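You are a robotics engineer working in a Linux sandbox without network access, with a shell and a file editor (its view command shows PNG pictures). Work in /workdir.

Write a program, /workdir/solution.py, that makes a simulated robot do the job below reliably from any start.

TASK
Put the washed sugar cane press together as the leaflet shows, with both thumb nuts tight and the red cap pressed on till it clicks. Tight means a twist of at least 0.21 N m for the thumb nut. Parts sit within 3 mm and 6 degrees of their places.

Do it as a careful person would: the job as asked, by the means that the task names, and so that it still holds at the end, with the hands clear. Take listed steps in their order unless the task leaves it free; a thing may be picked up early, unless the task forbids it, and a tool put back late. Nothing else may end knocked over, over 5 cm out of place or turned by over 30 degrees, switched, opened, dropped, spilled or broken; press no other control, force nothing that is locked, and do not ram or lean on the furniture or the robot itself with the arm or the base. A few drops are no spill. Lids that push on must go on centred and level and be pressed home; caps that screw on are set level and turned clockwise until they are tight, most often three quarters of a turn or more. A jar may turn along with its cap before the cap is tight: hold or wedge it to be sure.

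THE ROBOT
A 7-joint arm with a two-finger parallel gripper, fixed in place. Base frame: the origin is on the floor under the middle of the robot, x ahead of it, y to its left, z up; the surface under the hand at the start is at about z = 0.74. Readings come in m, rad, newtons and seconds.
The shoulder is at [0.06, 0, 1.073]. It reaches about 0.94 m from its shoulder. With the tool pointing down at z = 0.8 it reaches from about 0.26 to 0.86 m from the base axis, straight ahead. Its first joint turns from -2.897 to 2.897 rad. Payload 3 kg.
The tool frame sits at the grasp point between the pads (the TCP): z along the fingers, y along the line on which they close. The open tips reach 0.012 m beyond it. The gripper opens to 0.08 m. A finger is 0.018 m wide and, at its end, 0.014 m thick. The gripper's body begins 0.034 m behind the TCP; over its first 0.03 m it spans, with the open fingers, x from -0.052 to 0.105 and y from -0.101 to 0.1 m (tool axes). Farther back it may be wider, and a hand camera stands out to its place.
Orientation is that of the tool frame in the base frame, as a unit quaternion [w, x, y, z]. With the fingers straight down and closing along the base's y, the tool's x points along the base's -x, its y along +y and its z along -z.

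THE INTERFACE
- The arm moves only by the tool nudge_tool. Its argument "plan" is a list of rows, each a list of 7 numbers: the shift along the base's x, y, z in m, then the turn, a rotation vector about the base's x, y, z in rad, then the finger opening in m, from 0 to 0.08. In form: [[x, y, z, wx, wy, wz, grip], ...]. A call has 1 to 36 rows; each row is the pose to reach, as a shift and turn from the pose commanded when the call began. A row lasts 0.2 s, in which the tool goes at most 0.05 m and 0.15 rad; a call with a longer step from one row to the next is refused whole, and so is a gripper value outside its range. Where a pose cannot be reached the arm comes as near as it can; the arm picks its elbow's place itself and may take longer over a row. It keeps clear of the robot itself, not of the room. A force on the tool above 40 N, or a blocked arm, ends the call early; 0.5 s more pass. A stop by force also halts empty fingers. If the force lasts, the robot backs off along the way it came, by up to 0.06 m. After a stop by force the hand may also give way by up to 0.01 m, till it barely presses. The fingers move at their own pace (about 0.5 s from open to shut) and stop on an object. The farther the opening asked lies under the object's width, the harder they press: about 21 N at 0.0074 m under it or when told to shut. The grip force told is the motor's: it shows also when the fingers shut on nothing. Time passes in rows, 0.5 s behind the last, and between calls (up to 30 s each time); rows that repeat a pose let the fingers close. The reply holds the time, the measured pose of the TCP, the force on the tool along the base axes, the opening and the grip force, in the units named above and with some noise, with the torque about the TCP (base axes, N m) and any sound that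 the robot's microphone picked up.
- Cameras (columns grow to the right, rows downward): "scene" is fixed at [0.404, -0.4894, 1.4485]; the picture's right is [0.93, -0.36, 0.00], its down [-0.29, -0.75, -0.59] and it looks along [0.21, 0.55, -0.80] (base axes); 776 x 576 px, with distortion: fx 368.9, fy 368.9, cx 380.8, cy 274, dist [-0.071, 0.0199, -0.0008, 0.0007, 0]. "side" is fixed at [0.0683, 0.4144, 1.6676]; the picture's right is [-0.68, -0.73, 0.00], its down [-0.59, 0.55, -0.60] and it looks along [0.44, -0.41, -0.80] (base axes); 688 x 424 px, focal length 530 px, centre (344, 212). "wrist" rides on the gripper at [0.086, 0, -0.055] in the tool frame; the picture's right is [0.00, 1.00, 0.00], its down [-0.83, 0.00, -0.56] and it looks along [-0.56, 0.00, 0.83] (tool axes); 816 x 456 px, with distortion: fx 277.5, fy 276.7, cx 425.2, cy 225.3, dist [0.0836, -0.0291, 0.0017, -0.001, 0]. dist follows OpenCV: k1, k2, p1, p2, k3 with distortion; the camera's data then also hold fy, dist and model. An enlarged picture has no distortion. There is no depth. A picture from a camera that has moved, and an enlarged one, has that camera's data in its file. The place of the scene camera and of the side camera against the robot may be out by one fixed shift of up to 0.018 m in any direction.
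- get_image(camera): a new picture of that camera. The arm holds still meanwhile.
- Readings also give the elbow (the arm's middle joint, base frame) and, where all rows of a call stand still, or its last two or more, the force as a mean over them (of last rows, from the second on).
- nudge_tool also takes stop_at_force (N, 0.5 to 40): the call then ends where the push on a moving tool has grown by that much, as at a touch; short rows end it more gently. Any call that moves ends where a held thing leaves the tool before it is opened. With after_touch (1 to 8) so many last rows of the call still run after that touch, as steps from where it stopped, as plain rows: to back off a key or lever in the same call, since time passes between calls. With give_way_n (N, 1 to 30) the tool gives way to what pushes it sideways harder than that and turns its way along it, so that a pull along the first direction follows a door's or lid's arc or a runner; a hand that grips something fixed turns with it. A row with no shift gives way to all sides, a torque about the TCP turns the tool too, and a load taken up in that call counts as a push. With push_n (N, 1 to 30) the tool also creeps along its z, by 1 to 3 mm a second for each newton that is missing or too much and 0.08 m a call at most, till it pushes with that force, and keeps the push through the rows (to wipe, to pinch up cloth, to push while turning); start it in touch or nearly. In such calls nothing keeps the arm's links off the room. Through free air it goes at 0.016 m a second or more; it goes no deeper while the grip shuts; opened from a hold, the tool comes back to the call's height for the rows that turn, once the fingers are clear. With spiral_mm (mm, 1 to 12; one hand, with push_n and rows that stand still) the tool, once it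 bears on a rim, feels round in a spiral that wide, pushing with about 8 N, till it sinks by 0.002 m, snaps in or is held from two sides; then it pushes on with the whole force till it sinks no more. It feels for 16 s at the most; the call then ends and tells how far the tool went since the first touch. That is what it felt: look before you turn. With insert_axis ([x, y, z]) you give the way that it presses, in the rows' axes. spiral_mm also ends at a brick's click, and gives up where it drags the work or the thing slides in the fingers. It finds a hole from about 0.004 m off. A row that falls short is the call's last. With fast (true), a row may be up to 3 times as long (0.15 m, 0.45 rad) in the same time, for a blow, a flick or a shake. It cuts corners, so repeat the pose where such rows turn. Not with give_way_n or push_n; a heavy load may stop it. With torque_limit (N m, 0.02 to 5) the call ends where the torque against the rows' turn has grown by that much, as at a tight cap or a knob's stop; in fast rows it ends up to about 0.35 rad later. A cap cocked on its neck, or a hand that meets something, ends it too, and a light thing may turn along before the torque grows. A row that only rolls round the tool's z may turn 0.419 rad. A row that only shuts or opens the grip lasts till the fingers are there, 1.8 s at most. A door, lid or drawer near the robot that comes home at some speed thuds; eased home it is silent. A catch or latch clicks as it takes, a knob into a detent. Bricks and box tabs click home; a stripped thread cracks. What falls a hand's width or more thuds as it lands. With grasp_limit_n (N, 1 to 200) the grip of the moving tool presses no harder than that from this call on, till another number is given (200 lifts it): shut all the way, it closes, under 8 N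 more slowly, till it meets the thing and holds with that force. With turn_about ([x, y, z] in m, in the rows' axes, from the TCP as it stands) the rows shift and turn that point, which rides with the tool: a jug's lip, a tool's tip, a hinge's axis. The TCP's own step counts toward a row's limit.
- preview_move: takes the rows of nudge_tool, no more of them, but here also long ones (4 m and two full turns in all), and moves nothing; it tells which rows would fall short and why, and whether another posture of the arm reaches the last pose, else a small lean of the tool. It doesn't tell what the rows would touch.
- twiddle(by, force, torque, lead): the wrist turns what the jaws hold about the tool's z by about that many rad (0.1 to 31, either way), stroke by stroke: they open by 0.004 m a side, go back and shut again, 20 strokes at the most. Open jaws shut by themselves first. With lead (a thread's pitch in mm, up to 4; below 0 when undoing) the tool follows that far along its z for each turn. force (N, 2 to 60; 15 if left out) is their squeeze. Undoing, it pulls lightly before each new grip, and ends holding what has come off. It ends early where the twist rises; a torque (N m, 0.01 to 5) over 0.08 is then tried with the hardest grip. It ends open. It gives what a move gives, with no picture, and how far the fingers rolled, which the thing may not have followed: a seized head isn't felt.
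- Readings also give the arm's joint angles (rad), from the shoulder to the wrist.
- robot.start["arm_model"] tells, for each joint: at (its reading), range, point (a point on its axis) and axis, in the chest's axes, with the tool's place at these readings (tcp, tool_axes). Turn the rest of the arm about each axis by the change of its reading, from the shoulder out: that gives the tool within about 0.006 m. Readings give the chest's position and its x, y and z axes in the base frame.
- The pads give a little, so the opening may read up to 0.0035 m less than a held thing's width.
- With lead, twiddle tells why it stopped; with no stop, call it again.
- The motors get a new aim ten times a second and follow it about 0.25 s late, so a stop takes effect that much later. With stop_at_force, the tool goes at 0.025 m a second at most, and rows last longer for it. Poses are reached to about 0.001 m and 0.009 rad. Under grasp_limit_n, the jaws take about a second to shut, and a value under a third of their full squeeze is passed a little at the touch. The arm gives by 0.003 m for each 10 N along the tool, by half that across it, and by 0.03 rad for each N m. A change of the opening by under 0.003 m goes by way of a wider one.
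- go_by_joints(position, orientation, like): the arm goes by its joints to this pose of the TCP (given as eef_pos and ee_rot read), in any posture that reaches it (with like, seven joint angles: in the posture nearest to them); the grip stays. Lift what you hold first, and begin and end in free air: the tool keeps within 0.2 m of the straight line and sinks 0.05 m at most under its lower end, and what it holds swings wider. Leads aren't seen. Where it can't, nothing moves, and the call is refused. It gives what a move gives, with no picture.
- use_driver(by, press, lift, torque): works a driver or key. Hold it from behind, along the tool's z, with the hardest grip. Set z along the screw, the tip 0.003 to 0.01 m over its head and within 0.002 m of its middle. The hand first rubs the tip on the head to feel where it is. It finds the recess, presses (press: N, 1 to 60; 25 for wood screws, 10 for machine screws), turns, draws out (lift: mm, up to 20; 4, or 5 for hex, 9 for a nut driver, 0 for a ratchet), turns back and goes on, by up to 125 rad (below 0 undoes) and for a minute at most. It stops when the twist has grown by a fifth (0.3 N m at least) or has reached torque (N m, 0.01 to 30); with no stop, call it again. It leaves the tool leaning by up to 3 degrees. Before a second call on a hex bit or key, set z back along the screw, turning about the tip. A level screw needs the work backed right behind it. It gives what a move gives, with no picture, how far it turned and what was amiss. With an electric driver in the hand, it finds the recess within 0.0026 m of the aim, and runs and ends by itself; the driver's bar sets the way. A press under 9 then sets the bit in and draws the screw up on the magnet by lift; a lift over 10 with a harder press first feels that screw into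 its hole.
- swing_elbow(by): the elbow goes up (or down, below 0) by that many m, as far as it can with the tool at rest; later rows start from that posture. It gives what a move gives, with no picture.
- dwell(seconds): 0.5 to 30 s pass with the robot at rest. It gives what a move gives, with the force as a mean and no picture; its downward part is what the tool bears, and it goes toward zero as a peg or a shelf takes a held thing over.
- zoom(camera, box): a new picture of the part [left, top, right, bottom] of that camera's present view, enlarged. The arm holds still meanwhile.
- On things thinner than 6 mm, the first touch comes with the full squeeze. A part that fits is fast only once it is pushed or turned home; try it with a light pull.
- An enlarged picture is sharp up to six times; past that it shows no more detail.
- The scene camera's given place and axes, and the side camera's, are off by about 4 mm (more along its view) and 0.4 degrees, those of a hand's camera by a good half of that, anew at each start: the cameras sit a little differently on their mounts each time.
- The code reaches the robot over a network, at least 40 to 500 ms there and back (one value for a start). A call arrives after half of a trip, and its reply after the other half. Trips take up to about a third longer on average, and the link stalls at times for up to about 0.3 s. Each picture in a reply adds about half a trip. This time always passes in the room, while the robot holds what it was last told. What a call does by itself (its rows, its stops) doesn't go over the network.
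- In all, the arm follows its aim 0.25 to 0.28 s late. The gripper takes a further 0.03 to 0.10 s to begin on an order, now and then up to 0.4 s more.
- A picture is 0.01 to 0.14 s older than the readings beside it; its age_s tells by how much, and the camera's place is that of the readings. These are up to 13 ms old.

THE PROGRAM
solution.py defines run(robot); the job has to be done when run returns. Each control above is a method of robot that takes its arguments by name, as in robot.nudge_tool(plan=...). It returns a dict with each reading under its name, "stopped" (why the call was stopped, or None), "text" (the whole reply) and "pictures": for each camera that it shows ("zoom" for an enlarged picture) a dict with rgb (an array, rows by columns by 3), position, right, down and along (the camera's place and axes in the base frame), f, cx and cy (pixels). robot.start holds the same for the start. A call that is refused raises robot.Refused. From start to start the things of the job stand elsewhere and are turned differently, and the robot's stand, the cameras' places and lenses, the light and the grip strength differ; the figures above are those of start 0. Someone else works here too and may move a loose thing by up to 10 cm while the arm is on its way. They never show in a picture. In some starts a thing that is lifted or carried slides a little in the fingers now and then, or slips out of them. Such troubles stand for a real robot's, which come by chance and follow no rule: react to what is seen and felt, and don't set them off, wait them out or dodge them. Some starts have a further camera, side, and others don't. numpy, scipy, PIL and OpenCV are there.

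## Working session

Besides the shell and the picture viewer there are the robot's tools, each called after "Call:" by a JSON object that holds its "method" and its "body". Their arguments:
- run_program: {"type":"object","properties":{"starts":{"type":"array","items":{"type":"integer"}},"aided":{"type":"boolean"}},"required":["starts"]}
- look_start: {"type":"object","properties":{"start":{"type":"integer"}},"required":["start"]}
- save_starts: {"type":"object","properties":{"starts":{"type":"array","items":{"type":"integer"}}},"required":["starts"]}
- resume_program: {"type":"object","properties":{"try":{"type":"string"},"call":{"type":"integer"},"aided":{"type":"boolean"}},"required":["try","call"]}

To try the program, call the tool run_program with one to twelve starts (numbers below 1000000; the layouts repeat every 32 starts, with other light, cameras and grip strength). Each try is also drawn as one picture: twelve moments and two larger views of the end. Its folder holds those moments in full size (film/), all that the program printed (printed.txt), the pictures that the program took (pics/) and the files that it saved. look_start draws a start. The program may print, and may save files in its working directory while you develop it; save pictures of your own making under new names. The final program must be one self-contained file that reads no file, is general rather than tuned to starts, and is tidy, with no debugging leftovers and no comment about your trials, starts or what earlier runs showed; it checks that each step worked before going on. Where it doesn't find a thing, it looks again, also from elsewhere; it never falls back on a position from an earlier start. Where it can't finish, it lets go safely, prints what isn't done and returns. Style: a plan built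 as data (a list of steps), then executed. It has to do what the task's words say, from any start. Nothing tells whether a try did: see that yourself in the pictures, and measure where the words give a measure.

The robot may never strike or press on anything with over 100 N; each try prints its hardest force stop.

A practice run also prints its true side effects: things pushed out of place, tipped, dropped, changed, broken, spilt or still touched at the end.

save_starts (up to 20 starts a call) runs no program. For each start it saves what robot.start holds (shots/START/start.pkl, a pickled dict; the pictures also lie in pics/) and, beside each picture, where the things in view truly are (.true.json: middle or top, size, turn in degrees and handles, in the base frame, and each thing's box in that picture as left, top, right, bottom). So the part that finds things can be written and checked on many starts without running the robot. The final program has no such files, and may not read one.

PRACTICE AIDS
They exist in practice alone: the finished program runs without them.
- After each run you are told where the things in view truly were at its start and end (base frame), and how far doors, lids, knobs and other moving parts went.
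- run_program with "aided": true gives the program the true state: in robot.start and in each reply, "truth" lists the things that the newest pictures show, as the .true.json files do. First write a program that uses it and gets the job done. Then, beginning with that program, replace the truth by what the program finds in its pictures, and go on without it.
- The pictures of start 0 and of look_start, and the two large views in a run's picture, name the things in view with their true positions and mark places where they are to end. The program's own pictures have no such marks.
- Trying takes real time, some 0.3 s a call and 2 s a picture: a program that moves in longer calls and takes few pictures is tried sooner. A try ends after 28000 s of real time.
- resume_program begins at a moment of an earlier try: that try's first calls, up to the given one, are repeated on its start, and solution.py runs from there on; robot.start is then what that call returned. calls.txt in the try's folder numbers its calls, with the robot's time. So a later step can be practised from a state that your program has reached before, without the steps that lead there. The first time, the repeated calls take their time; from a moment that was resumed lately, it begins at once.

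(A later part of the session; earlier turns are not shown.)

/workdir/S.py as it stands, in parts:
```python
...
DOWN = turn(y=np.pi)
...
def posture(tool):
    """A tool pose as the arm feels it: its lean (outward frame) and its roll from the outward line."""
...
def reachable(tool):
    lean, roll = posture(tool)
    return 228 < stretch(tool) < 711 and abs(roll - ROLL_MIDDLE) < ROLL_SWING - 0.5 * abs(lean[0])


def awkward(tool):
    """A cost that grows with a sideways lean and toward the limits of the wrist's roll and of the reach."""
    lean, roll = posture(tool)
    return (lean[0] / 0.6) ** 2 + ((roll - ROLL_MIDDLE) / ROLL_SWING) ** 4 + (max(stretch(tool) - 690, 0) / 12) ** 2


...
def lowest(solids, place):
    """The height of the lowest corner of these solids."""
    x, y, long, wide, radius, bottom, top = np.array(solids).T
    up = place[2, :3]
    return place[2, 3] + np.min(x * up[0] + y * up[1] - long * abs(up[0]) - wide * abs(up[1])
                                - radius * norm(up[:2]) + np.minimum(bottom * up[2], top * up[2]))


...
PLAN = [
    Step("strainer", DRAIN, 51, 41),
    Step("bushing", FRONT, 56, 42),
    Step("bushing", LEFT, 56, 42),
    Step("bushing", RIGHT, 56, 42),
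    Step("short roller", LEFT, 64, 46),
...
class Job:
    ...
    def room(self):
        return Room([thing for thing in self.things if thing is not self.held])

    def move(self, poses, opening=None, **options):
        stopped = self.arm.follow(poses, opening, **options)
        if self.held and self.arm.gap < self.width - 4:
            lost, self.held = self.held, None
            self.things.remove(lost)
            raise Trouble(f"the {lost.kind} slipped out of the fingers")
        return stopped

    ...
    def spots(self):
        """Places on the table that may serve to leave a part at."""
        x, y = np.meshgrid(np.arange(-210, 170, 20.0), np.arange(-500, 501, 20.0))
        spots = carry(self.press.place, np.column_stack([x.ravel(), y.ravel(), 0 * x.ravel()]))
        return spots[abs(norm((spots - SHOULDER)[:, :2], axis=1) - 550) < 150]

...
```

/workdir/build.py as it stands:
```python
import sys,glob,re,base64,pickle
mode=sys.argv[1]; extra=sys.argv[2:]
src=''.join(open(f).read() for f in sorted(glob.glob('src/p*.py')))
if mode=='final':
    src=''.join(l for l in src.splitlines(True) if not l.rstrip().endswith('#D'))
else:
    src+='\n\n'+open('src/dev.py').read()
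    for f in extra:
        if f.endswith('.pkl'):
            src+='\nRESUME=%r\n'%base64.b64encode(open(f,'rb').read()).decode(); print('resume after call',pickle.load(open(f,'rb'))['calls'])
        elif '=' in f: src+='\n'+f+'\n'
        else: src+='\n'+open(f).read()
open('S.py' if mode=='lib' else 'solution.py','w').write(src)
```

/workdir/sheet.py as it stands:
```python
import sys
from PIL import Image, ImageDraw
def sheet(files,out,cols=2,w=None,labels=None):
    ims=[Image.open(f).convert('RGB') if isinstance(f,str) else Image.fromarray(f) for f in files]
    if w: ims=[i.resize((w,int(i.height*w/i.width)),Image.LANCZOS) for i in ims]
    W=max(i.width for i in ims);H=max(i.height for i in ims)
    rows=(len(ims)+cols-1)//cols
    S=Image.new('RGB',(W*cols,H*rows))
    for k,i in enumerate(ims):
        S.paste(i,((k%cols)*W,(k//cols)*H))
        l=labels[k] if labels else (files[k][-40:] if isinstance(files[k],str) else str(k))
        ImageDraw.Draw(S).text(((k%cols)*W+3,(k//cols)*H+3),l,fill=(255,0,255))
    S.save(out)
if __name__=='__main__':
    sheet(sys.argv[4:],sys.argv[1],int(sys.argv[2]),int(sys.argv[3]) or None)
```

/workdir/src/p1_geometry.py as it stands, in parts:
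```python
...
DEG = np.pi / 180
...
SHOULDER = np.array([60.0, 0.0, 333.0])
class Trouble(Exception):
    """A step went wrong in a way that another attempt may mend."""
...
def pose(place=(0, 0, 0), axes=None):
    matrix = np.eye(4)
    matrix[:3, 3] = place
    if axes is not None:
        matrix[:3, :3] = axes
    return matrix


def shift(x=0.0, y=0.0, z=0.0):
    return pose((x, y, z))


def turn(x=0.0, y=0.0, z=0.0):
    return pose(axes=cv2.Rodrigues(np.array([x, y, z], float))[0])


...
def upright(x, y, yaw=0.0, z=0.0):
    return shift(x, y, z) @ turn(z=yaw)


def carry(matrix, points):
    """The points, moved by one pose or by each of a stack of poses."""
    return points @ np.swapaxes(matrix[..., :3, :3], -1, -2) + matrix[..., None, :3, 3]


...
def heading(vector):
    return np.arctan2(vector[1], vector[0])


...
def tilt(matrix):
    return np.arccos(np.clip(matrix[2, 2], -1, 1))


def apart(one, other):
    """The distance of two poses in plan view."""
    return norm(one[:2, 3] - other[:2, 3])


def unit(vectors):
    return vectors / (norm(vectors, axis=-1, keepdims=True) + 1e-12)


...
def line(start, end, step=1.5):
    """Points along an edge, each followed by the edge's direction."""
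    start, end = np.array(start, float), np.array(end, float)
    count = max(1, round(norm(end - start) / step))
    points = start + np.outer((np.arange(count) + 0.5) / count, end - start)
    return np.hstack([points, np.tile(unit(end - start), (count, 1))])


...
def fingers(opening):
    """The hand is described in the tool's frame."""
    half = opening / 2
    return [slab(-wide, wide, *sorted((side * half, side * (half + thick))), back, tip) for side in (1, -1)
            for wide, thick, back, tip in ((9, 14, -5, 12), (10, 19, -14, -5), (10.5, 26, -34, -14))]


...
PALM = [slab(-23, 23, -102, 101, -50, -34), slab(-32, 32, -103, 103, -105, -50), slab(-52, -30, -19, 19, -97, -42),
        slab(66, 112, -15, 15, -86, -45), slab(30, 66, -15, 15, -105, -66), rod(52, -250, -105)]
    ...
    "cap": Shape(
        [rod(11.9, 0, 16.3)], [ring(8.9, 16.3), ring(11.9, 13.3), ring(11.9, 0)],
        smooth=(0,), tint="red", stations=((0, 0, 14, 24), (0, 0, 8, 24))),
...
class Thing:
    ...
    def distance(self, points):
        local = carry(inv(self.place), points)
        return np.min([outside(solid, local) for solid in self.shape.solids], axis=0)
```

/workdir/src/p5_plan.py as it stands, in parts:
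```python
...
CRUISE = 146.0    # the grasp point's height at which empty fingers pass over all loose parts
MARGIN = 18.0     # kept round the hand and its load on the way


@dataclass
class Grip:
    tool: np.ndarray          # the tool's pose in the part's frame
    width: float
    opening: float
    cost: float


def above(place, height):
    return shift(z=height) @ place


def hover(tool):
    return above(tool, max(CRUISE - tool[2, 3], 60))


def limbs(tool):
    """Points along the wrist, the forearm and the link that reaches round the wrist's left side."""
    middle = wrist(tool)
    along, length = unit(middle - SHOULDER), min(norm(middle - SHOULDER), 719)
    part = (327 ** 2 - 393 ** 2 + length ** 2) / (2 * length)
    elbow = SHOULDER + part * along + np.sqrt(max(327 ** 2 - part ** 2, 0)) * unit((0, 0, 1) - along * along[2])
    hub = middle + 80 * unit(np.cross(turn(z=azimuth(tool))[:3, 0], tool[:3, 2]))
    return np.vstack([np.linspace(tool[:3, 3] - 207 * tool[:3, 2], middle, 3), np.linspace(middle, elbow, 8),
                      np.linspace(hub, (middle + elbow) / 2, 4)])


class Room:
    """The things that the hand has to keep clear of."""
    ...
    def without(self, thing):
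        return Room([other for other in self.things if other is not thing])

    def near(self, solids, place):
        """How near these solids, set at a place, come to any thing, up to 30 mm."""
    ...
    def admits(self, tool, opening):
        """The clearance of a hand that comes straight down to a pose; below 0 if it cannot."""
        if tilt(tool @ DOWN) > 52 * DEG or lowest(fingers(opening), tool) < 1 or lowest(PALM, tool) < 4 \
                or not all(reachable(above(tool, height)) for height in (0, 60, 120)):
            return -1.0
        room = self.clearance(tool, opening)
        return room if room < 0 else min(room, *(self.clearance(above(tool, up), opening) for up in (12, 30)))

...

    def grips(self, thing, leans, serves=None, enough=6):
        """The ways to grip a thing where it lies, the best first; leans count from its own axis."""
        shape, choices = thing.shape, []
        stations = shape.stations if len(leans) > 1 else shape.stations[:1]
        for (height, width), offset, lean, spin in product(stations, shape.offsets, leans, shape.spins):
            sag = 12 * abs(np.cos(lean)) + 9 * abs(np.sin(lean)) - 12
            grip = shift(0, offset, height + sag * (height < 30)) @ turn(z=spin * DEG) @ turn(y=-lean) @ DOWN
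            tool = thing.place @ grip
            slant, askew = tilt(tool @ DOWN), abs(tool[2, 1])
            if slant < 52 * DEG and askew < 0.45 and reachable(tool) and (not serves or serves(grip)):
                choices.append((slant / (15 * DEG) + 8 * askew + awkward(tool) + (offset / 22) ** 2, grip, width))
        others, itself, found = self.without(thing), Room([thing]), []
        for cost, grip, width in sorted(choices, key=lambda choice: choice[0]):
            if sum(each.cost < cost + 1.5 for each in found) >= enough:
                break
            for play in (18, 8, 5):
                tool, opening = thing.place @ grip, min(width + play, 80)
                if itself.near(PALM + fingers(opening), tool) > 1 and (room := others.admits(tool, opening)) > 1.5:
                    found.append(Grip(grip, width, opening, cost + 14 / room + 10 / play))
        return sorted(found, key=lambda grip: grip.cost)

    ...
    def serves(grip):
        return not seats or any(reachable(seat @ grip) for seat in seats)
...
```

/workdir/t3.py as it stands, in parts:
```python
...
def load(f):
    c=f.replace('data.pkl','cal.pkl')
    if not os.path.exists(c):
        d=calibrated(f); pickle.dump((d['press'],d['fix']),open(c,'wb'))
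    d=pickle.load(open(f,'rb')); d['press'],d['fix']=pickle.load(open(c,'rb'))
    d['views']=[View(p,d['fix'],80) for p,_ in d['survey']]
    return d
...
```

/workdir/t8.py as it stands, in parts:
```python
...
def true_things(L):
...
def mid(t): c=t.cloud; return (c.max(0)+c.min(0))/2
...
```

```bash
cd /workdir && cat t10.py; echo ------; cat drops.py; echo ------; cat t12.py; echo -----; cat t8.py; echo ----; cat plot.py; echo ----; cat scen_drop.py; cat rep.py; ls runs; ls shots
```

```text
from t8 import *
ORDER=[('strainer',DRAIN,41),('bushing',FRONT,42),('bushing',LEFT,42),('bushing',RIGHT,42),('short roller',LEFT,46),('short roller',RIGHT,46),('long roller',FRONT,46),('plate',(0,0),121),('nut',POSTS[0],133),('nut',POSTS[1],133),('gear',FRONT,133),('gear',LEFT,133),('gear',RIGHT,133),('crank',FRONT,147),('cap',FRONT,161)]
def sim(TT,press,name):
    things=[Thing('press',press,True)]+TT; o=[]; t0=time.time()
    x,y=np.meshgrid(np.arange(-210,170,20.),np.arange(-500,501,20.)); spots=carry(press,np.column_stack([x.ravel(),y.ravel(),0*x.ravel()]))
    r=norm((spots-SHOULDER)[:,:2],axis=1); spots=spots[(r>400)&(r<700)]
    for kind,at,z in ORDER:
        yaws=[0] if kind=='plate' else np.arange(0,360,30 if kind in('gear',) else 360 if kind=='crank' else 10)*DEG
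        seats=[press@upright(*at,a+DEG*{'crank':210,'gear':{FRONT:0,LEFT:21,RIGHT:9}.get(at)}.get(kind,0),z) for a in yaws]
        th=min((t for t in things if t.kind==kind and not t.fixed),key=lambda t:apart(t.place,press),default=None)
        if th is None: o.append('no '+kind); continue
        g=None
        for _ in range(6):
            t=time.time(); room=Room(things)
            try: w=next_move(room,th,seats,spots)
            except Trouble: o.append('%s STUCK r%d %s'%(kind,norm((th.place[:3,3]-SHOULDER)[:2]),carry(inv(press),mid(th)[None])[0,:2].round())); break
            if w[2] is None: g=w[1]; break
            l,r=posture(w[0].place@w[1].tool); l2,r2=posture(w[2]@w[1].tool)
            if w[1].cost>6 or w[0] is not th or tilt(th.place)>1 or time.time()-t>5: o.append('%s%s r%d lean%d,%d>%d,%d c%.0f t%.0f'%('BLOCKER ' if w[0] is not th else '',w[0].kind,norm((w[0].place[:3,3]-SHOULDER)[:2]),*np.degrees(l[:2]),*np.degrees(l2[:2]),w[1].cost,time.time()-t))
            w[0].place=w[2]
        if g and g.cost>5: o.append('%s tight %.1f off %d open %d'%(kind,g.cost,g.tool[1,3],g.opening-g.width))
        th.place=room.without(th).best_place(seats,g.tool,g.width+8) if g else seats[0]; th.fixed=True
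        if g:
            c=room.without(th).admits(th.place@g.tool,g.width+8)
            if c<0: o.append('seat %s %.1f'%(kind,c))
    print(name,'t%.0f'%(time.time()-t0),'; '.join(o),flush=True)
if __name__=='__main__':
  for s in map(int,sys.argv[1:]):
    d=load(glob.glob(f'runs/*_start{s}/data.pkl')[0])
    sim(true_things(d['truth']),d['press'],s)
------
from S import *
import glob,sys
NAMES={'juice strainer':'strainer','bronze bushing':'bushing','top plate':'plate','thumb nut':'nut','crank cap':'cap'}
def truth_of(d):
    T=[]
    for lst in d['truth']:
        for t in lst or []:
            c=1000*np.array(t['centre'])-TABLE
            if not any(n==t['name'] and norm(c-c0)<6 for n,c0,_ in T): T.append((t['name'],c,t))
    return T
if __name__=='__main__':
  for f in sorted(glob.glob('runs/016*/drops.pkl')):
    d=pickle.load(open(f,'rb')); P=inv(d['press']); T=truth_of(d); o=[]
    for kind,pl in d['dropped']:
        c=[(norm((c-pl[:3,3])[:2]),c,t) for n,c,t in T if NAMES.get(n,n)==kind]
        if not c: o.append(kind+' GONE'); continue
        _,c,t=min(c,key=lambda x:x[0])
        o.append('%s %s>%s t%d'%(kind[:7],(P@pl)[:3,3].round().astype(int).tolist(),carry(P,c[None])[0].round().astype(int).tolist(),t['tilt']))
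    print(f[14:16],'; '.join(o).replace(', ',','))
------
from drops import *
def mkview(d):
    v=View.__new__(View); vars(v).update(d['view']); v.rgb=cv2.imdecode(d['rgb'],1); v.grains={}
    v.clear=np.ones(v.rgb.shape[:2],np.float32)
    for solid in fingers(d['gap']):
        c=v.project(carry(v.reported@inv(MOUNT),surface(solid))); cv2.fillConvexPoly(v.clear,cv2.convexHull(c.astype(np.int32)),0)
    return v
if __name__=='__main__':
    ims=[]
    for s,c in ((4,(12,-202,8)),(34,(74,-51,11)),(33,(32,-66,52)),(13,(-17,-1,61))):
        d=pickle.load(open(f'runs/016_start{s}/drops.pkl','rb')); p=carry(d['press'],np.array([c],float))[0]
        vs=[mkview(v) for v in d['views']+pickle.load(open(f'runs/016_start{s}/survey2.pkl','rb'))['views']]
        vs=[v for v in vs if v.shows(p[None])[0]][:5]
        row=[cv2.resize(cv2.getRectSubPix(v.rgb,(int(50*v.scale(p)),)*2,tuple(v.project(p).astype(float))),(220,220),interpolation=cv2.INTER_CUBIC) for v in vs]
        ims.append(np.hstack((row+[np.zeros((220,220,3),np.uint8)]*5)[:5]))
    cv2.imwrite('tmp/a.png',np.vstack(ims)[...,::-1])
-----
from t3 import *
import sys,S
from lay import layout
ALL={'leaflet':1,'carton':1,'holder':1,'plate':1,'crank':1,'gear':3,'cap':1,'bushing':3,'nut':2,'short roller':2,'long roller':1,'strainer':1}
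KIND.update({'roller holder':'holder','paper cup carton':'carton'})
def true_things(L):
    out=[]
    for t in L:
        k,T=true_pose(t)
        if k=='leaflet': T=T@turn(z=np.pi/2)@shift(-96.5)@SHAPES[k].rests[0]
        elif k in('holder','carton'): T=T@turn(z=np.pi/2)
        elif t['tilt']>20: T=T@turn(z=-np.pi/2)@shift(-SHAPES[k].height/2,0,22.3)@turn(y=np.pi/2)
        out.append(Thing(k,T))
    return out
def mid(t): c=t.cloud; return (c.max(0)+c.min(0))/2
if __name__=='__main__':
  for s in map(int,sys.argv[1:]):
    d=load(glob.glob(f'runs/*_start{s}/data.pkl')[0]); t=time.time(); OFFERS.clear()
    F=Chart(d['press'],BENCH,d['views']).search(ALL,[Thing('press',d['press'],True)]); t=time.time()-t
    pickle.dump([(f.kind,f.place) for f in F],open(f'tmp/found{s}.pkl','wb'))
    o=[];good=[]
    for T in true_things(d['truth']):
        c=[(norm((mid(f)-mid(T))[:2]),f) for f in F if f.kind==T.kind]
        if not c: o.append('MISSING '+T.kind); continue
        e,f=min(c,key=lambda x:x[0]); of=[o_ for o_,_ in OFFERS if any(x is f for _,x in o_)][0]; good.append(of); m=[x[0] for x in of if x[1] is f][0]
        dy=np.degrees(wrap(heading(f.place[:3,1])-heading(T.place[:3,1]),f.shape.period or (2*np.pi if tilt(T.place)>1 else 1e-9)))
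        if e>3.5 or (m<0.6 and f.kind!='gear') or abs(dy)>4: o.append('%s e%.1f y%.0f m%s'%(T.kind,e,dy,[round(float(x[0]),2) for x in of]))
    junk=sorted([(round(float(max(x[0] for x in of)),2),of[0][1].kind) for of,fr in OFFERS if fr and not any(of is g for g in good) and of[0][1].kind not in('carton','leaflet')])[-2:]
    print(s,'t%.0f'%t,'; '.join(o),'| junk',junk)
----
from t10 import *
def plot(things,press,name,extra=()):
    im=np.full((430,1150,3),255,np.uint8)
    def px(p):
        q=carry(inv(press),p); return np.column_stack([575-q[:,1],200-q[:,0]*0.8]).astype(int) if 0 else np.column_stack([575-q[:,1],200-q[:,0]+0]).astype(int)
    for t in things:
        c=t.cloud
        for (u,v),z in zip(px(c),c[:,2]): cv2.circle(im,(u,v),1,(int(255-min(z*2,255)),0,int(min(z*2,255))),-1)
        cv2.putText(im,t.kind[:7],tuple(px(t.place[None,:3,3])[0]+(10,-25)),0,0.4,(0,120,0))
    for e in extra:
        for u,v in px(e): cv2.circle(im,(u,v),1,(0,200,0),-1)
    for r in (300,780):
        for u,v in px(np.array([[60+r*np.cos(a),r*np.sin(a),0] for a in np.arange(0,6.3,0.02)])): cv2.circle(im,(u,v),1,(150,150,150),-1)
    cv2.putText(im,name,(5,15),0,0.5,(0,0,0)); return im
if __name__=='__main__':
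    ims=[]
    for s in sys.argv[1:]:
        d=load(glob.glob(f'runs/*_start{s}/data.pkl')[0]); ims.append(plot([Thing('press',d['press'])]+true_things(d['truth']),d['press'],s))
    cv2.imwrite('tmp/a.png',np.vstack(ims))
----
def run(robot):
    job = Job(robot); resume(job); arm = job.arm
    seed = int(abs(robot.start['eef_pos'][0]) * 1e5 + abs(robot.start['eef_pos'][1]) * 1e4); rng = np.random.default_rng(seed)
    job.find_press(); job.survey()
    k = [0, 1, 4, 4, 7, 8][seed % 6]
    last = {0: 7, 1: 7, 4: 8, 7: 15, 8: 15}[k]
    log('K', k)
    for step in PLAN[:k]: job.do(step)
    dropped = []
    for step in PLAN[k:last]:
        try:
            seats = [job.press.place @ upright(*step.at, (step.phase + yaw) * DEG, step.foot) for yaw in np.arange(0, 360, step.every)]
            arm.unwind(); job.fetch(step.kind, seats); thing = job.held
            seat = job.room.best_place([s for s in seats if reachable(s @ job.hold)] or seats, job.hold, job.width + 8)
            path = job.room.route(arm.aim, above(seat, step.entry - step.foot + 13) @ job.hold, arm.gap, (thing.shape, inv(job.hold)))
            path = arm.spaced(path)[:34]; cut = int(rng.integers(2, len(path) - 1))
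            rows = [[*((t - arm.aim)[:3, 3] / 1000).tolist(), *turn_between(arm.aim, t).tolist(), 0.0 if i < cut else 0.08] for i, t in enumerate(path[:cut + 4])]
            arm.call('nudge_tool', plan=rows); arm.aim = arm.tool; arm.opening = 80
            log('DROP', step.kind, cut, len(path), (inv(job.press.place) @ path[cut] @ inv(job.hold))[:3, 3])
            dropped.append((step.kind, (path[cut] @ inv(job.hold))))
            job.things.remove(thing); job.held = None; job.rise()
        except Trouble as t:
            log('TROUBLE', t); job.held = None; arm.grip(80); job.rise()
    truth = {}
    def shot(get):
        r = get(); truth.setdefault('all', []).append(r.get('truth')); return r
    class Spy:
        Refused = robot.Refused
        def __getattr__(self, n): return lambda **a: shot(lambda: getattr(robot, n)(**a)) if n in ('get_image', 'zoom') else getattr(robot, n)(**a)
    arm.robot = Spy()
    job.survey(); job.survey(); arm.picture('scene')
    views = []
    for roll in (-60, 30, 120):
        job.travel(within_reach(viewpoint(carry(job.press.place, np.array([[-25, 0, 50.]]))[0], azimuth(job.press.place) + roll * DEG, 22 * DEG, 290)), 80, floor=230)
        views.append(arm.zoom(job.press.cloud[job.press.cloud[:, 2] < 60], 5))
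        cv2.imwrite('tray%d.jpg' % len(views), views[-1].rgb[..., ::-1])
    keep('drops', dict(k=k, dropped=dropped, truth=truth['all'], press=job.press.place, views=[dict(rgb=cv2.imencode('.png',v.rgb)[1],view={k:x for k,x in vars(v).items() if k in('reported','pose','focal','centre','lens','size')},gap=80) for v in views]))
def rep(f,*pairs):
    s=open(f).read()
    for a,b in zip(pairs[::2],pairs[1::2]):
        assert a in s,(f,a); s=s.replace(a,b)
    open(f,'w').write(s)
001_start0
003_start0
004_start0
005_start0
006_start0
007_start0
008_start1
009_start0
009_start10
009_start11
009_start12
009_start15
009_start2
010_start10
010_start14
010_start15
010_start2
010_start3
010_start5
010_start7
010_start9
011_start7
012_start7
013_start7
014_start0
014_start14
014_start7
015_start0
015_start1
015_start10
015_start11
015_start12
015_start14
015_start15
015_start2
015_start3
015_start5
015_start7
015_start9
016_start13
016_start33
016_start34
016_start35
016_start37
016_start39
016_start4
016_start41
016_start46
016_start47
016_start6
016_start8
0
1
10
11
12
13
14
15
2
3
4
5
6
7
8
9
```

```bash
cd /workdir && ls start0 start0/pics; cat t3.py | head -40; ls runs/015*start11/ | head -30; cat runs/015*start11/log.txt | tail -30 | cut -c1-220
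```

```text
start0:
pics

start0/pics:
000_scene.json
000_scene.png
000_side.json
000_side.png
000_wrist.json
000_wrist.png
from t2 import *
import os
def load(f):
    c=f.replace('data.pkl','cal.pkl')
    if not os.path.exists(c):
        d=calibrated(f); pickle.dump((d['press'],d['fix']),open(c,'wb'))
    d=pickle.load(open(f,'rb')); d['press'],d['fix']=pickle.load(open(c,'rb'))
    d['views']=[View(p,d['fix'],80) for p,_ in d['survey']]
    return d
if __name__=='__main__':
    out=[]
    for f in ['runs/009_start0/data.pkl','runs/009_start11/data.pkl','runs/009_start12/data.pkl']:
        d=load(f)
        t=[t for t in d['truth'] if t['tilt']>20][0]; c=1000*np.array(t['centre'])-TABLE
        t2=[t for t in d['truth'] if t['tilt']<20 and 'roller' in t['name'] and 'holder' not in t['name']]
        for c in [c]+[1000*np.array(t2[0]['centre'])-TABLE]:
            row=[]
            for v in d['views']:
                p=v.project(c)
                if v.shows(p,15): row.append(cv2.resize(cv2.getRectSubPix(v.rgb,(130,130),tuple(p.astype(float))),(260,260),interpolation=cv2.INTER_CUBIC))
            row=(row+[np.zeros((260,260,3),np.uint8)]*6)[:6]; out.append(np.hstack(row))
    cv2.imwrite('tmp/a.png',np.vstack(out)[...,::-1])
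calls.txt
film
film.png
fit001.jpg
fit001.pkl
fit002.jpg
fit002.pkl
fit003.jpg
fit003.pkl
fit004.jpg
fit004.pkl
fit005.jpg
fit005.pkl
fit006.jpg
fit006.pkl
fit007.jpg
fit007.pkl
fit008.jpg
fit008.pkl
fit009.jpg
fit009.pkl
fit010.jpg
fit010.pkl
fit011.jpg
fit011.pkl
fit012.jpg
fit012.pkl
fit013.jpg
fit013.pkl
fit014.jpg
   #154 t328 nu 14 (76.1 531.5 318.0 roll -68.3 lean 14.7,5.7) w79.5 F0,0,0.6 T-0.02,0.01,0.03 q0.9,0.5,1.0 
   #156 t331 nu 12 (224.3 677.9 317.5 roll -56.5 lean 13.0,8.7) w79.5 F-0,0,-0.5 T-0.03,0.01,-0.03 q1.0,0.4,1.0 
   skew [0.08, 0.38, -0.29]
   #158 t335 nu 14 (408.5 494.0 318.1 roll -34.7 lean 9.0,12.9) w79.5 F-0,-1,-1.0 T-0.01,0.04,0.01 q0.6,0.3,0.6 
   skew [-0.58, 0.17, -0.1]
   #160 t339 nu 14 (591.4 309.6 317.5 roll -10.5 lean 2.7,15.7) w79.5 F0,0,-0.2 T0.00,-0.03,0.00 q0.4,0.2,0.2 
   skew [-0.15, 0.15, -0.38]
   #162 t342 nu 13 (732.1 109.6 315.0 roll 10.4 lean -1.8,7.8) w79.5 F-0,1,-0.4 T0.00,0.04,0.01 q0.2,0.0,-0.2 
   skew [-0.25, 0.09, -0.29]
  found carton 960,294; leaflet 495,572 L; holder 209,628; plate 493,462; crank 125,475; gear 504,30; gear 732,59; gear 552,173; cap 633,100; nut 448,123; nut 241,232; short r 330,468 L; long ro 225,731
TROUBLE the hand finds no way to grip the short roller
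   skew [-0.26, 0.08, -0.3]
   #166 t368 nu 1 (731.7 109.5 343.7 roll 10.4 lean -1.7,7.8) w79.5 F-0,-0,-1.1 T0.00,0.01,0.02 q0.2,0.0,-0.2 
   #167 t371 nu 11 (589.8 11.7 318.0 roll 43.5 lean -11.2,11.4) w79.5 F-0,-1,0.4 T0.00,0.00,0.00 q0.1,0.0,-0.6 
   skew [-0.01, 0.22, -0.39]
   #169 t374 nu 14 (406.7 196.8 317.8 roll 15.2 lean -4.2,15.5) w79.5 F-0,2,0.7 T0.01,0.01,-0.01 q0.3,0.2,-0.3 
   #171 t378 nu 14 (225.0 381.1 317.9 roll -21.7 lean 5.6,14.5) w79.5 F-0,0,0.3 T-0.01,0.02,0.03 q0.5,0.6,0.2 
   skew [-0.36, 0.16, -0.3]
   #173 t382 nu 14 (41.4 565.9 316.7 roll -47.0 lean 11.5,10.8) w79.5 F0,0,0.4 T-0.01,0.04,0.02 q0.8,0.8,0.8 
   #175 t385 nu 11 (159.5 683.6 314.0 roll -36.8 lean 4.6,6.5) w79.5 F0,-0,0.2 T-0.02,0.04,-0.02 q0.9,0.7,0.8 
   skew [-0.15, 0.21, -0.2]
   #177 t389 nu 14 (373.9 529.3 317.0 roll -14.5 lean 3.8,15.2) w79.5 F0,-0,1.4 T0.02,-0.01,-0.03 q0.5,0.6,0.4 
   skew [0.02, 0.24, -0.31]
   #179 t392 nu 14 (557.1 343.8 317.5 roll 10.2 lean -2.9,15.4) w79.5 F-1,1,-0.1 T0.01,0.00,-0.01 q0.2,0.4,-0.1 
   skew [0.14, 0.26, -0.29]
   #181 t396 nu 14 (739.1 158.9 317.3 roll 31.7 lean -8.1,13.5) w79.5 F-1,0,-0.6 T0.00,0.00,0.01 q0.1,0.3,-0.4 
   skew [0.29, 0.04, -0.17]
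  found carton 961,294; leaflet 492,567 L; holder 209,629; plate 493,462; crank 125,476; gear 732,58; gear 552,173; gear 504,30; cap 634,100; nut 449,123; nut 244,233; short r 330,468 L; long ro 226,732
TROUBLE the hand finds no way to grip the short roller
   skew [0.29, 0.14, -0.17]
```

```bash
cd /workdir && sed -i 's/\[ring(8.9, 16.3), ring(11.9, 13.3), ring(11.9, 0)\]/[ring(8.9, 16.3), ring(11.9, 13.3), ring(11.9, 0), ring(4, 0)]/' src/p1_geometry.py && python3 build.py lib && python3 plot.py 11 && python3 sheet.py tmp/b.png 1 1100 runs/015_start11/trouble1_scene.jpg
```

```text
(no output)
```

View /workdir/tmp/a.png

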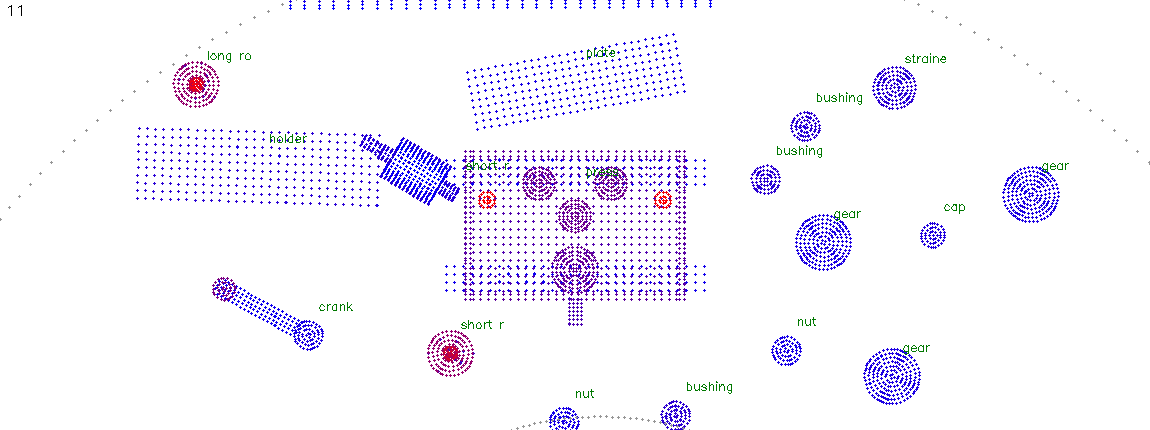

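View /workdir/tmp/b.png

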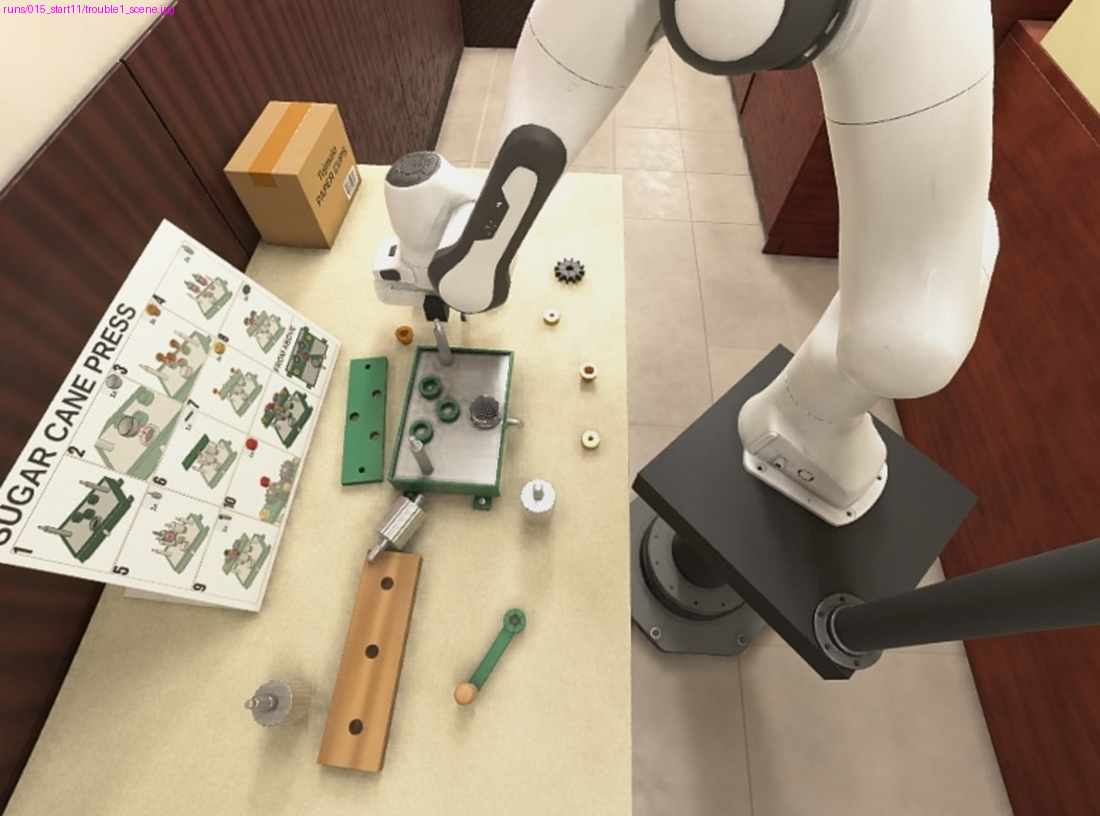

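```bash
cd /workdir && cp -r src src_bak_s4 && python3 - <<'EOF'
s=open('src/p5_plan.py').read()
head=s[:s.index('    def grips(self')]
head=head.replace('''@dataclass
class Grip:
    tool: np.ndarray          # the tool's pose in the part's frame
    width: float
    opening: float
    cost: float
''','''@dataclass
class Grip:
    tool: np.ndarray          # the tool's pose in the part's frame
    width: float              # 0 for shut fingers that only push
    opening: float
    cost: float = 0.0


@dataclass
class Move:
    thing: Thing
    grip: Grip
    place: np.ndarray = None  # where the thing is to be left; None if it is kept for its seat
''').replace('''        if tilt(tool @ DOWN) > 52 * DEG or lowest(fingers(opening), tool) < 1 or lowest(PALM, tool) < 4 \\
                or not all(reachable(above(tool, height)) for height in (0, 60, 120)):
''','''        if not clears_table(tool, opening) or not all(reachable(above(tool, up)) for up in (0, 60, 120)):
''').replace('''def limbs(tool):''','''def clears_table(tool, opening):
    return tilt(tool @ DOWN) < STEEPEST and lowest(fingers(opening), tool) > 1 and lowest(PALM, tool) > 4


def leavings(shape, grip, opening, tilts):
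    """The poses in which a grip can leave a thing on the table, tilted so about the closing line."""
    for angle in tilts:
        rest = turn(y=angle * DEG) @ turn(z=90 * DEG - heading(grip[:3, 1]))
        rest = above(rest, -lowest(shape.solids, rest))
        if clears_table(rest @ grip, opening):
            yield rest


def limbs(tool):''').replace('''MARGIN = 18.0     # kept round the hand and its load on the way
''','''MARGIN = 18.0     # kept round the hand and its load on the way
STEEPEST = 52 * DEG
STRAIGHT = (0.0,)
ANY_LEAN = np.array([*range(-45, 46, 15), *range(50, 311, 10), -25, 25, -35, 35]) * DEG
ON_SIDE = (90, -90, 102, -102)
''')
tail='''    def grips(self, thing, leans, serves=lambda grip: True, enough=6):
        """The ways to grip a thing where it lies, the best first; leans count from its own axis."""
        shape, straight, choices = thing.shape, len(leans) == 1, []
        for lean, spin in product(leans, shape.spins):
            axes = turn(z=spin * DEG) @ turn(y=-lean) @ DOWN
            slant, askew = tilt(thing.place @ axes @ DOWN), abs((thing.place @ axes)[2, 1])
            for index, (x, y, z, width) in enumerate(shape.stations if slant < STEEPEST and askew < 0.45 else ()):
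                tool = thing.place @ shift(x, y, z) @ axes
                if reachable(tool) and (z == shape.stations[0][2] or not straight):
                    cost = slant / (15 * DEG) + 8 * askew + awkward(tool) + (y / 22) ** 2 + 0.2 * index
                    for back in (0,) if straight else (0, 3, 6, 9):
                        grip = shift(x, y, z) @ axes @ shift(z=-back)
                        aside, _, depth, _ = inv(grip) @ (x, y, min(z, shape.height - 3), 1)
                        if abs(aside) < 7 and depth < 9.5:
                            choices.append((cost + 0.15 * back + (depth / 8) ** 2 * (not straight), grip, width))
        others, itself, found = self.without(thing), Room([thing]), []
        for cost, grip, width in sorted(choices, key=lambda choice: choice[0]):
            if sum(each.cost < cost + 1.5 for each in found) >= enough:
                break
            tool = thing.place @ grip
            if not clears_table(tool, width) or not serves(grip) or others.near(PALM, tool) < 1.5 \\
                    or itself.near(PALM + fingers(width + 4), tool) < 0.5:
                continue
            for play in (18, 8, 5):
                opening = min(width + play, 80)
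                if (room := others.admits(tool, opening)) > 1.5 \\
                        and all(itself.near(fingers(opening), above(tool, up)) > 1 for up in (0, 10, 20)):
                    found.append(Grip(grip, width, opening, cost + 14 / room + 10 / play))
        return sorted(found, key=lambda grip: grip.cost)

    def best_place(self, places, grip, opening):
        """Of the places for a part, the one that a hand with this grip serves best."""
        def cost(place):
            return awkward(place @ grip) + 20 / max(self.admits(place @ grip, opening) + 1, 0.1)
        return min(places, key=cost)

    def parking(self, thing, grip, rest, spots, suits):
        """A free place on the table where a thing can be left by this grip and that suits the next one."""
        others = self.without(thing)
        size = norm(carry(rest, thing.shape.cloud)[:, :2], axis=1).max()
        free = np.min([other.distance(spots + (0, 0, z)) for other in others.things for z in (5, 50)], axis=0) - size
        costs = norm(spots - thing.place[:3, 3], axis=1) + 6 * np.maximum(45 - free, 0)
        for index in [index for index in np.argsort(costs) if free[index] > -0.4 * size][:200:5]:
            places = [upright(*spots[index][:2], yaw) @ rest for yaw in np.arange(0, 360, 20) * DEG]
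            places.sort(key=lambda place: awkward(place @ grip.tool))
            places = (place for place in places[:12] if others.near(thing.shape.solids, place) > 14
                      and others.admits(place @ grip.tool, grip.opening) > 8)
            for place in islice(places, 0, 6, 2):
                if suits(*others.beside(thing, come_to_rest(thing.shape, place))):
                    return place
        return None

    def beside(self, thing, place):
        """This room with such a thing at a place, and that thing."""
        moved = Thing(thing.kind, place)
        return Room([*self.things, moved]), moved


def come_to_rest(shape, place):
    """Where a thing that is let go a little tilted comes to stand or lie."""
    axis = place[:3, 2]
    level = np.array([0, 0, 1.0]) if axis[2] > 0.7 else unit(axis * (1, 1, 0))
    place = pose(place[:3, 3], turn(*np.cross(axis, level))[:3, :3] @ place[:3, :3])
    return above(place, -lowest(shape.solids, place))


def direct(room, thing, seats, enough=3):
    """The grips along a thing's axis that also serve one of the seats, if any are given."""
    return room.grips(thing, STRAIGHT, lambda grip: not seats or any(reachable(seat @ grip) for seat in seats), enough)


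def regrips(room, thing, tilts, enough=4):
    """The grips by which a thing can be left on the table at one of these tilts."""
    return room.grips(thing, ANY_LEAN, lambda grip: any(True for _ in leavings(thing.shape, grip, 40, tilts)), enough)


def detour(room, thing, seats, spots):
    """A move that stands a thing where it can be gripped along its axis, or that lays it ready for that."""
    standing = sorted({0, thing.shape.steady, -thing.shape.steady}, key=abs)
    goals = [(standing, lambda *moved: direct(*moved, seats, 1))]
    if len(thing.shape.spins) > 12 and tilt(thing.place) > 30 * DEG:
        goals.append((ON_SIDE, lambda *moved: regrips(*moved, standing, 1)))
    for tilts, suits in goals:
        for grip in regrips(room, thing, tilts)[:4]:
            for rest in islice(leavings(thing.shape, grip.tool, grip.opening, tilts), 1):
                if (place := room.parking(thing, grip, rest, spots, suits)) is not None:
                    return Move(thing, grip, place)
    return None


def shove(room, thing, suits):
    """A move that pushes a thing along the table with shut fingers, until it suits."""
    others, cloud, moves = room.without(thing), thing.cloud, []
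    middle = (cloud.min(axis=0) + cloud.max(axis=0)) / 2
    level = thing.place[:3, 0 if tilt(thing.place) < 45 * DEG else 2]
    for angle in heading(level) + np.arange(4) * 90 * DEG:
        way = turn(z=angle)[:3, 0]
        behind = middle * (1, 1, 0) + (((cloud - middle) @ way).min() - 21) * way
        for side, lean in product((90, -90), range(-30, 31, 10)):
            tool = upright(*behind[:2], angle + side * DEG) @ turn(y=lean * DEG) @ DOWN
            tool = above(tool, 3 - lowest(fingers(0), tool))
            least = others.admits(tool, 0)
            for far in range(20, 261, 20):
                place = pose(far * way) @ thing.place
                least = min(least, others.admits(pose((far + 7) * way) @ tool, 0), others.near(thing.shape.solids, place) + 3)
                if least < 4:
                    break
                moves.append((far // 40, 40 / least + awkward(tool), far, pose(7 * way) @ tool, place, angle))
    tried = set()
    for _, cost, far, tool, place, angle in sorted(moves, key=lambda move: move[:2]):
        if far >= 40 and (far, angle) not in tried and suits(*others.beside(thing, pose(-0.15 * (place - thing.place)[:3, 3]) @ place)):
            return Move(thing, Grip(inv(thing.place) @ tool, 0, 0, cost), place)
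        tried.add((far, angle))
    return None


def next_move(room, thing, seats, spots):
    """What to do next to get a thing into a grip that serves one of its seats."""
    for grip in direct(room, thing, seats):
        return Move(thing, grip)
    if move := detour(room, thing, seats, spots):
        return move
    neighbours = [other for other in room.things if other is not thing and not other.fixed and other.shape.stations
                  and other.distance(thing.cloud).min() < 110]
    for other in sorted(neighbours, key=lambda other: -other.shape.height):
        if regrips(room.without(other), thing, (0, *ON_SIDE), 1):
            if move := detour(room, other, [], spots[thing.distance(spots) > 140]):
                return move
    if thing.cloud[:, 2].min() < 5 and (move := shove(room, thing, lambda *moved: regrips(*moved, (0,), 1))):
        return move
    for other in neighbours:
        if move := detour(room, other, [], spots[thing.distance(spots) > 140]):
            return move
    raise Trouble(f"the hand finds no way to grip the {thing.kind}")
'''
open('src/p5_plan.py','w').write(head+tail)
EOF
cat > t10.py <<'EOF'
from t8 import *
def spots_of(press):
    x,y=np.meshgrid(np.arange(-210,170,20.),np.arange(-500,501,20.)); spots=carry(press,np.column_stack([x.ravel(),y.ravel(),0*x.ravel()]))
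    r=norm((spots-SHOULDER)[:,:2],axis=1); return spots[(r>400)&(r<700)]
def seats_of(press,step): return [press@upright(*step.at,(step.phase+yaw)*DEG,step.foot) for yaw in np.arange(0,360,step.every)]
def get(things,th,seats,press,o,verbose=False):
    for _ in range(6):
        t=time.time(); room=Room(things)
        try: w=next_move(room,th,seats,spots_of(press))
        except Trouble: o.append('%s STUCK r%d %s t%.0f'%(th.kind,norm((th.place[:3,3]-SHOULDER)[:2]),carry(inv(press),mid(th)[None])[0,:2].round(),time.time()-t)); return None
        if w.place is None: return w.grip
        l,r=posture(w.thing.place@w.grip.tool); l2,r2=posture(w.place@w.grip.tool)
        if verbose or w.grip.cost>7 or w.thing is not th or tilt(th.place)>1 or time.time()-t>5 or not w.grip.width: o.append('%s%s r%d tilt%d>%d lean%d,%d>%d,%d z%.0f c%.0f t%.0f'%('BLOCKER ' if w.thing is not th else '' if w.grip.width else 'SHOVE %d '%apart(w.place,th.place),w.thing.kind,norm((w.thing.place[:3,3]-SHOULDER)[:2]),np.degrees(tilt(w.thing.place)),np.degrees(tilt(w.place)),*np.degrees(l[:2]),*np.degrees(l2[:2]),w.grip.tool[2,3],w.grip.cost,time.time()-t))
        w.thing.place=come_to_rest(w.thing.shape,w.place)
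    o.append('LOOP')
def sim(TT,press,name):
    things=[Thing('press',press,True)]+TT; o=[]; t0=time.time()
    for step in PLAN:
        kind=step.kind; seats=seats_of(press,step)
        th=min((t for t in things if t.kind==kind and not t.fixed),key=lambda t:(not direct(Room(things),t,seats,1),apart(t.place,press)),default=None)
        if th is None: o.append('no '+kind); continue
        g=get(things,th,seats,press,o); room=Room(things)
        if g and g.cost>5: o.append('%s tight %.1f off %d open %d'%(kind,g.cost,g.tool[1,3],g.opening-g.width))
        th.place=room.without(th).best_place(seats,g.tool,g.width+8) if g else seats[0]; th.fixed=True
        if g:
            c=room.without(th).admits(th.place@g.tool,g.width+8)
            if c<0: o.append('seat %s %.1f'%(kind,c))
    print(name,'t%.0f'%(time.time()-t0),'; '.join(o),flush=True)
if __name__=='__main__':
  for s in map(int,sys.argv[1:]):
    d=load(glob.glob(f'runs/*_start{s}/data.pkl')[0])
    sim(true_things(d['truth']),d['press'],s)
EOF
python3 build.py lib; export OMP_NUM_THREADS=1 OPENBLAS_NUM_THREADS=1; (python3 t10.py 11 0 1 2 3 5 & python3 t10.py 10 12 15 7 9 14; wait)
```

```text
10 t4 short roller r581 tilt90>90 lean0,0>0,0 z32 c2 t1; short roller r526 tilt90>0 lean1,-39>1,-49 z99 c4 t0
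11 t5 short roller r541 tilt90>0 lean-23,39>6,-44 z54 c14 t0; plate STUCK r635 [118.  -1.] t1
12 t5 long roller r758 tilt90>90 lean-3,-9>4,-9 z48 c2 t0; long roller r406 tilt90>0 lean-14,37>11,48 z102 c5 t0; nut r646 tilt0>0 lean4,24>18,16 z17 c8 t1
0 t4 short roller r806 tilt90>90 lean-21,-21>12,27 z32 c5 t0; short roller r696 tilt90>0 lean-18,-35>-3,-49 z99 c4 t0
15 t3 short roller r740 tilt90>90 lean0,0>0,0 z32 c2 t0; short roller r548 tilt90>0 lean-26,29>7,-49 z99 c4 t0
1 t3 bushing tight 7.1 off 0 open 5; gear STUCK r659 [ 90. -18.] t0
7 t5 
2 t5 
3 t4 plate tight 5.7 off 30 open 18
9 t4 nut STUCK r868 [ 166. -276.] t0
14 t5 
5 t12 BLOCKER crank r545 tilt0>0 lean0,0>0,0 z14 c1 t1; BLOCKER crank r586 tilt0>0 lean0,0>0,0 z14 c1 t2; BLOCKER crank r586 tilt0>0 lean0,0>0,0 z14 c1 t1; BLOCKER crank r586 tilt0>0 lean0,0>0,0 z14 c1 t1; BLOCKER crank r586 tilt0>0 lean0,0>0,0 z14 c1 t1; BLOCKER crank r586 tilt0>0 lean0,0>0,0 z14 c1 t1; LOOP
```

```bash
cd /workdir && cat > t13.py <<'EOF'
from t10 import *
import importlib.util
def upto(s,n):
    d=load(glob.glob(f'runs/*_start{s}/data.pkl')[0]); press=d['press']; things=[Thing('press',press,True)]+true_things(d['truth'])
    for step in PLAN:
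        th=min((t for t in things if t.kind==step.kind and not t.fixed),key=lambda t:(not direct(Room(things),t,seats_of(press,step),1),apart(t.place,press)))
        if n==0: return things,th,press,step
        n-=1; th.place=seats_of(press,step)[0]; th.fixed=True
def scan(things,th,leans,zs,backs=(0,3,6,9),spins=None):
    room=Room(things).without(th); R=[]
    w=th.shape.stations[0][3]
    for z,lean,spin,back in product(zs,leans,spins or th.shape.spins,backs):
        tool=th.place@shift(z=z)@turn(z=spin*DEG)@turn(y=-lean*DEG)@DOWN@shift(z=-back)
        if reachable(tool) and clears_table(tool,w+5): R.append((round(room.admits(tool,w+5),1),z,lean,spin,back))
    print(th.kind,len(R),sorted(R)[::-1][:12])
if __name__=='__main__':
    things,th,press,step=upto(1,12); scan(things,th,range(-50,51,5),(14,17))
    things,th,press,step=upto(9,9); scan(things,th,range(-50,51,5),(14,),(0,3,6))
    things,th,press,step=upto(11,7)
    room=Room(things); others=room.without(th); cloud=th.cloud; middle=(cloud.min(0)+cloud.max(0))/2
    for angle in heading(th.place[:3,0])+np.arange(4)*90*DEG:
        way=turn(z=angle)[:3,0]; behind=middle*(1,1,0)+(((cloud-middle)@way).min()-21)*way
        print('way',(inv(press)[:3,:3]@way).round(2),[round(others.near(th.shape.solids,pose(f*way)@th.place)) for f in range(0,261,40)])
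        for side,lean in product((90,-90),range(-30,31,10)):
            tool=upright(*behind[:2],angle+side*DEG)@turn(y=lean*DEG)@DOWN; tool=above(tool,3-lowest(fingers(0),tool))
            a=[round(others.admits(pose(f*way)@tool,0)) for f in range(0,261,40)]
            if a[0]>0: print('  ',side,lean,a)
EOF
python3 t13.py
```

```text
gear 1083 [(np.float64(6.7), 17, 10, 105, 9), (np.float64(6.7), 17, 10, 105, 6), (np.float64(6.3), 17, 10, 105, 3), (np.float64(6.1), 14, 10, 105, 9), (np.float64(6.1), 14, 10, 105, 6), (np.float64(4.2), 17, 10, 105, 0), (np.float64(4.0), 14, 10, 105, 3), (np.float64(3.8), 17, -35, 255, 9), (np.float64(2.8), 17, 5, 105, 9), (np.float64(2.8), 14, 5, 105, 9), (np.float64(2.7), 17, 5, 105, 6), (np.float64(2.7), 14, 5, 105, 6)]
nut 37 [(np.float64(-6.7), 14, -30, 170, 6), (np.float64(-16.8), 14, -35, 170, 6), (np.float64(-17.2), 14, -35, 170, 3), (np.float64(-20.7), 14, -50, 170, 6), (np.float64(-21.6), 14, -40, 170, 3), (np.float64(-21.7), 14, -40, 170, 6), (np.float64(-23.6), 14, -30, 160, 6), (np.float64(-23.8), 14, -45, 170, 3), (np.float64(-24.4), 14, -45, 170, 6), (np.float64(-24.7), 14, -30, 160, 3), (np.float64(-30.7), 14, -45, 160, 3), (np.float64(-31.6), 14, -50, 160, 6)]
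way [-0.98 -0.18  0.  ] [22, -5, -5, -5, -5, -5, -5]
way [ 0.18 -0.98  0.  ] [22, 21, 21, 21, 21, 21, 21]
   90 20 [3, -2, -13, -2, -2, 18, 11]
   90 30 [18, 3, -1, 11, 8, 2, -3]
   -90 -10 [4, -1, -6, -8, -11, -10, -11]
   -90 0 [10, 10, 7, 1, -3, -6, -11]
   -90 10 [1, 1, -19, -27, -8, -15, -4]
way [ 0.98  0.18 -0.  ] [22, 0, -1, -1, 21, 30, 30]
way [-0.18  0.98 -0.  ] [22, 20, 18, -5, -5, -5, -5]
   -90 0 [21, 13, -7, -15, -15, -14, -14]
   -90 10 [18, 22, -5, -13, -14, -14, -8]
   -90 20 [10, 15, 0, -4, -9, -9, 3]
```

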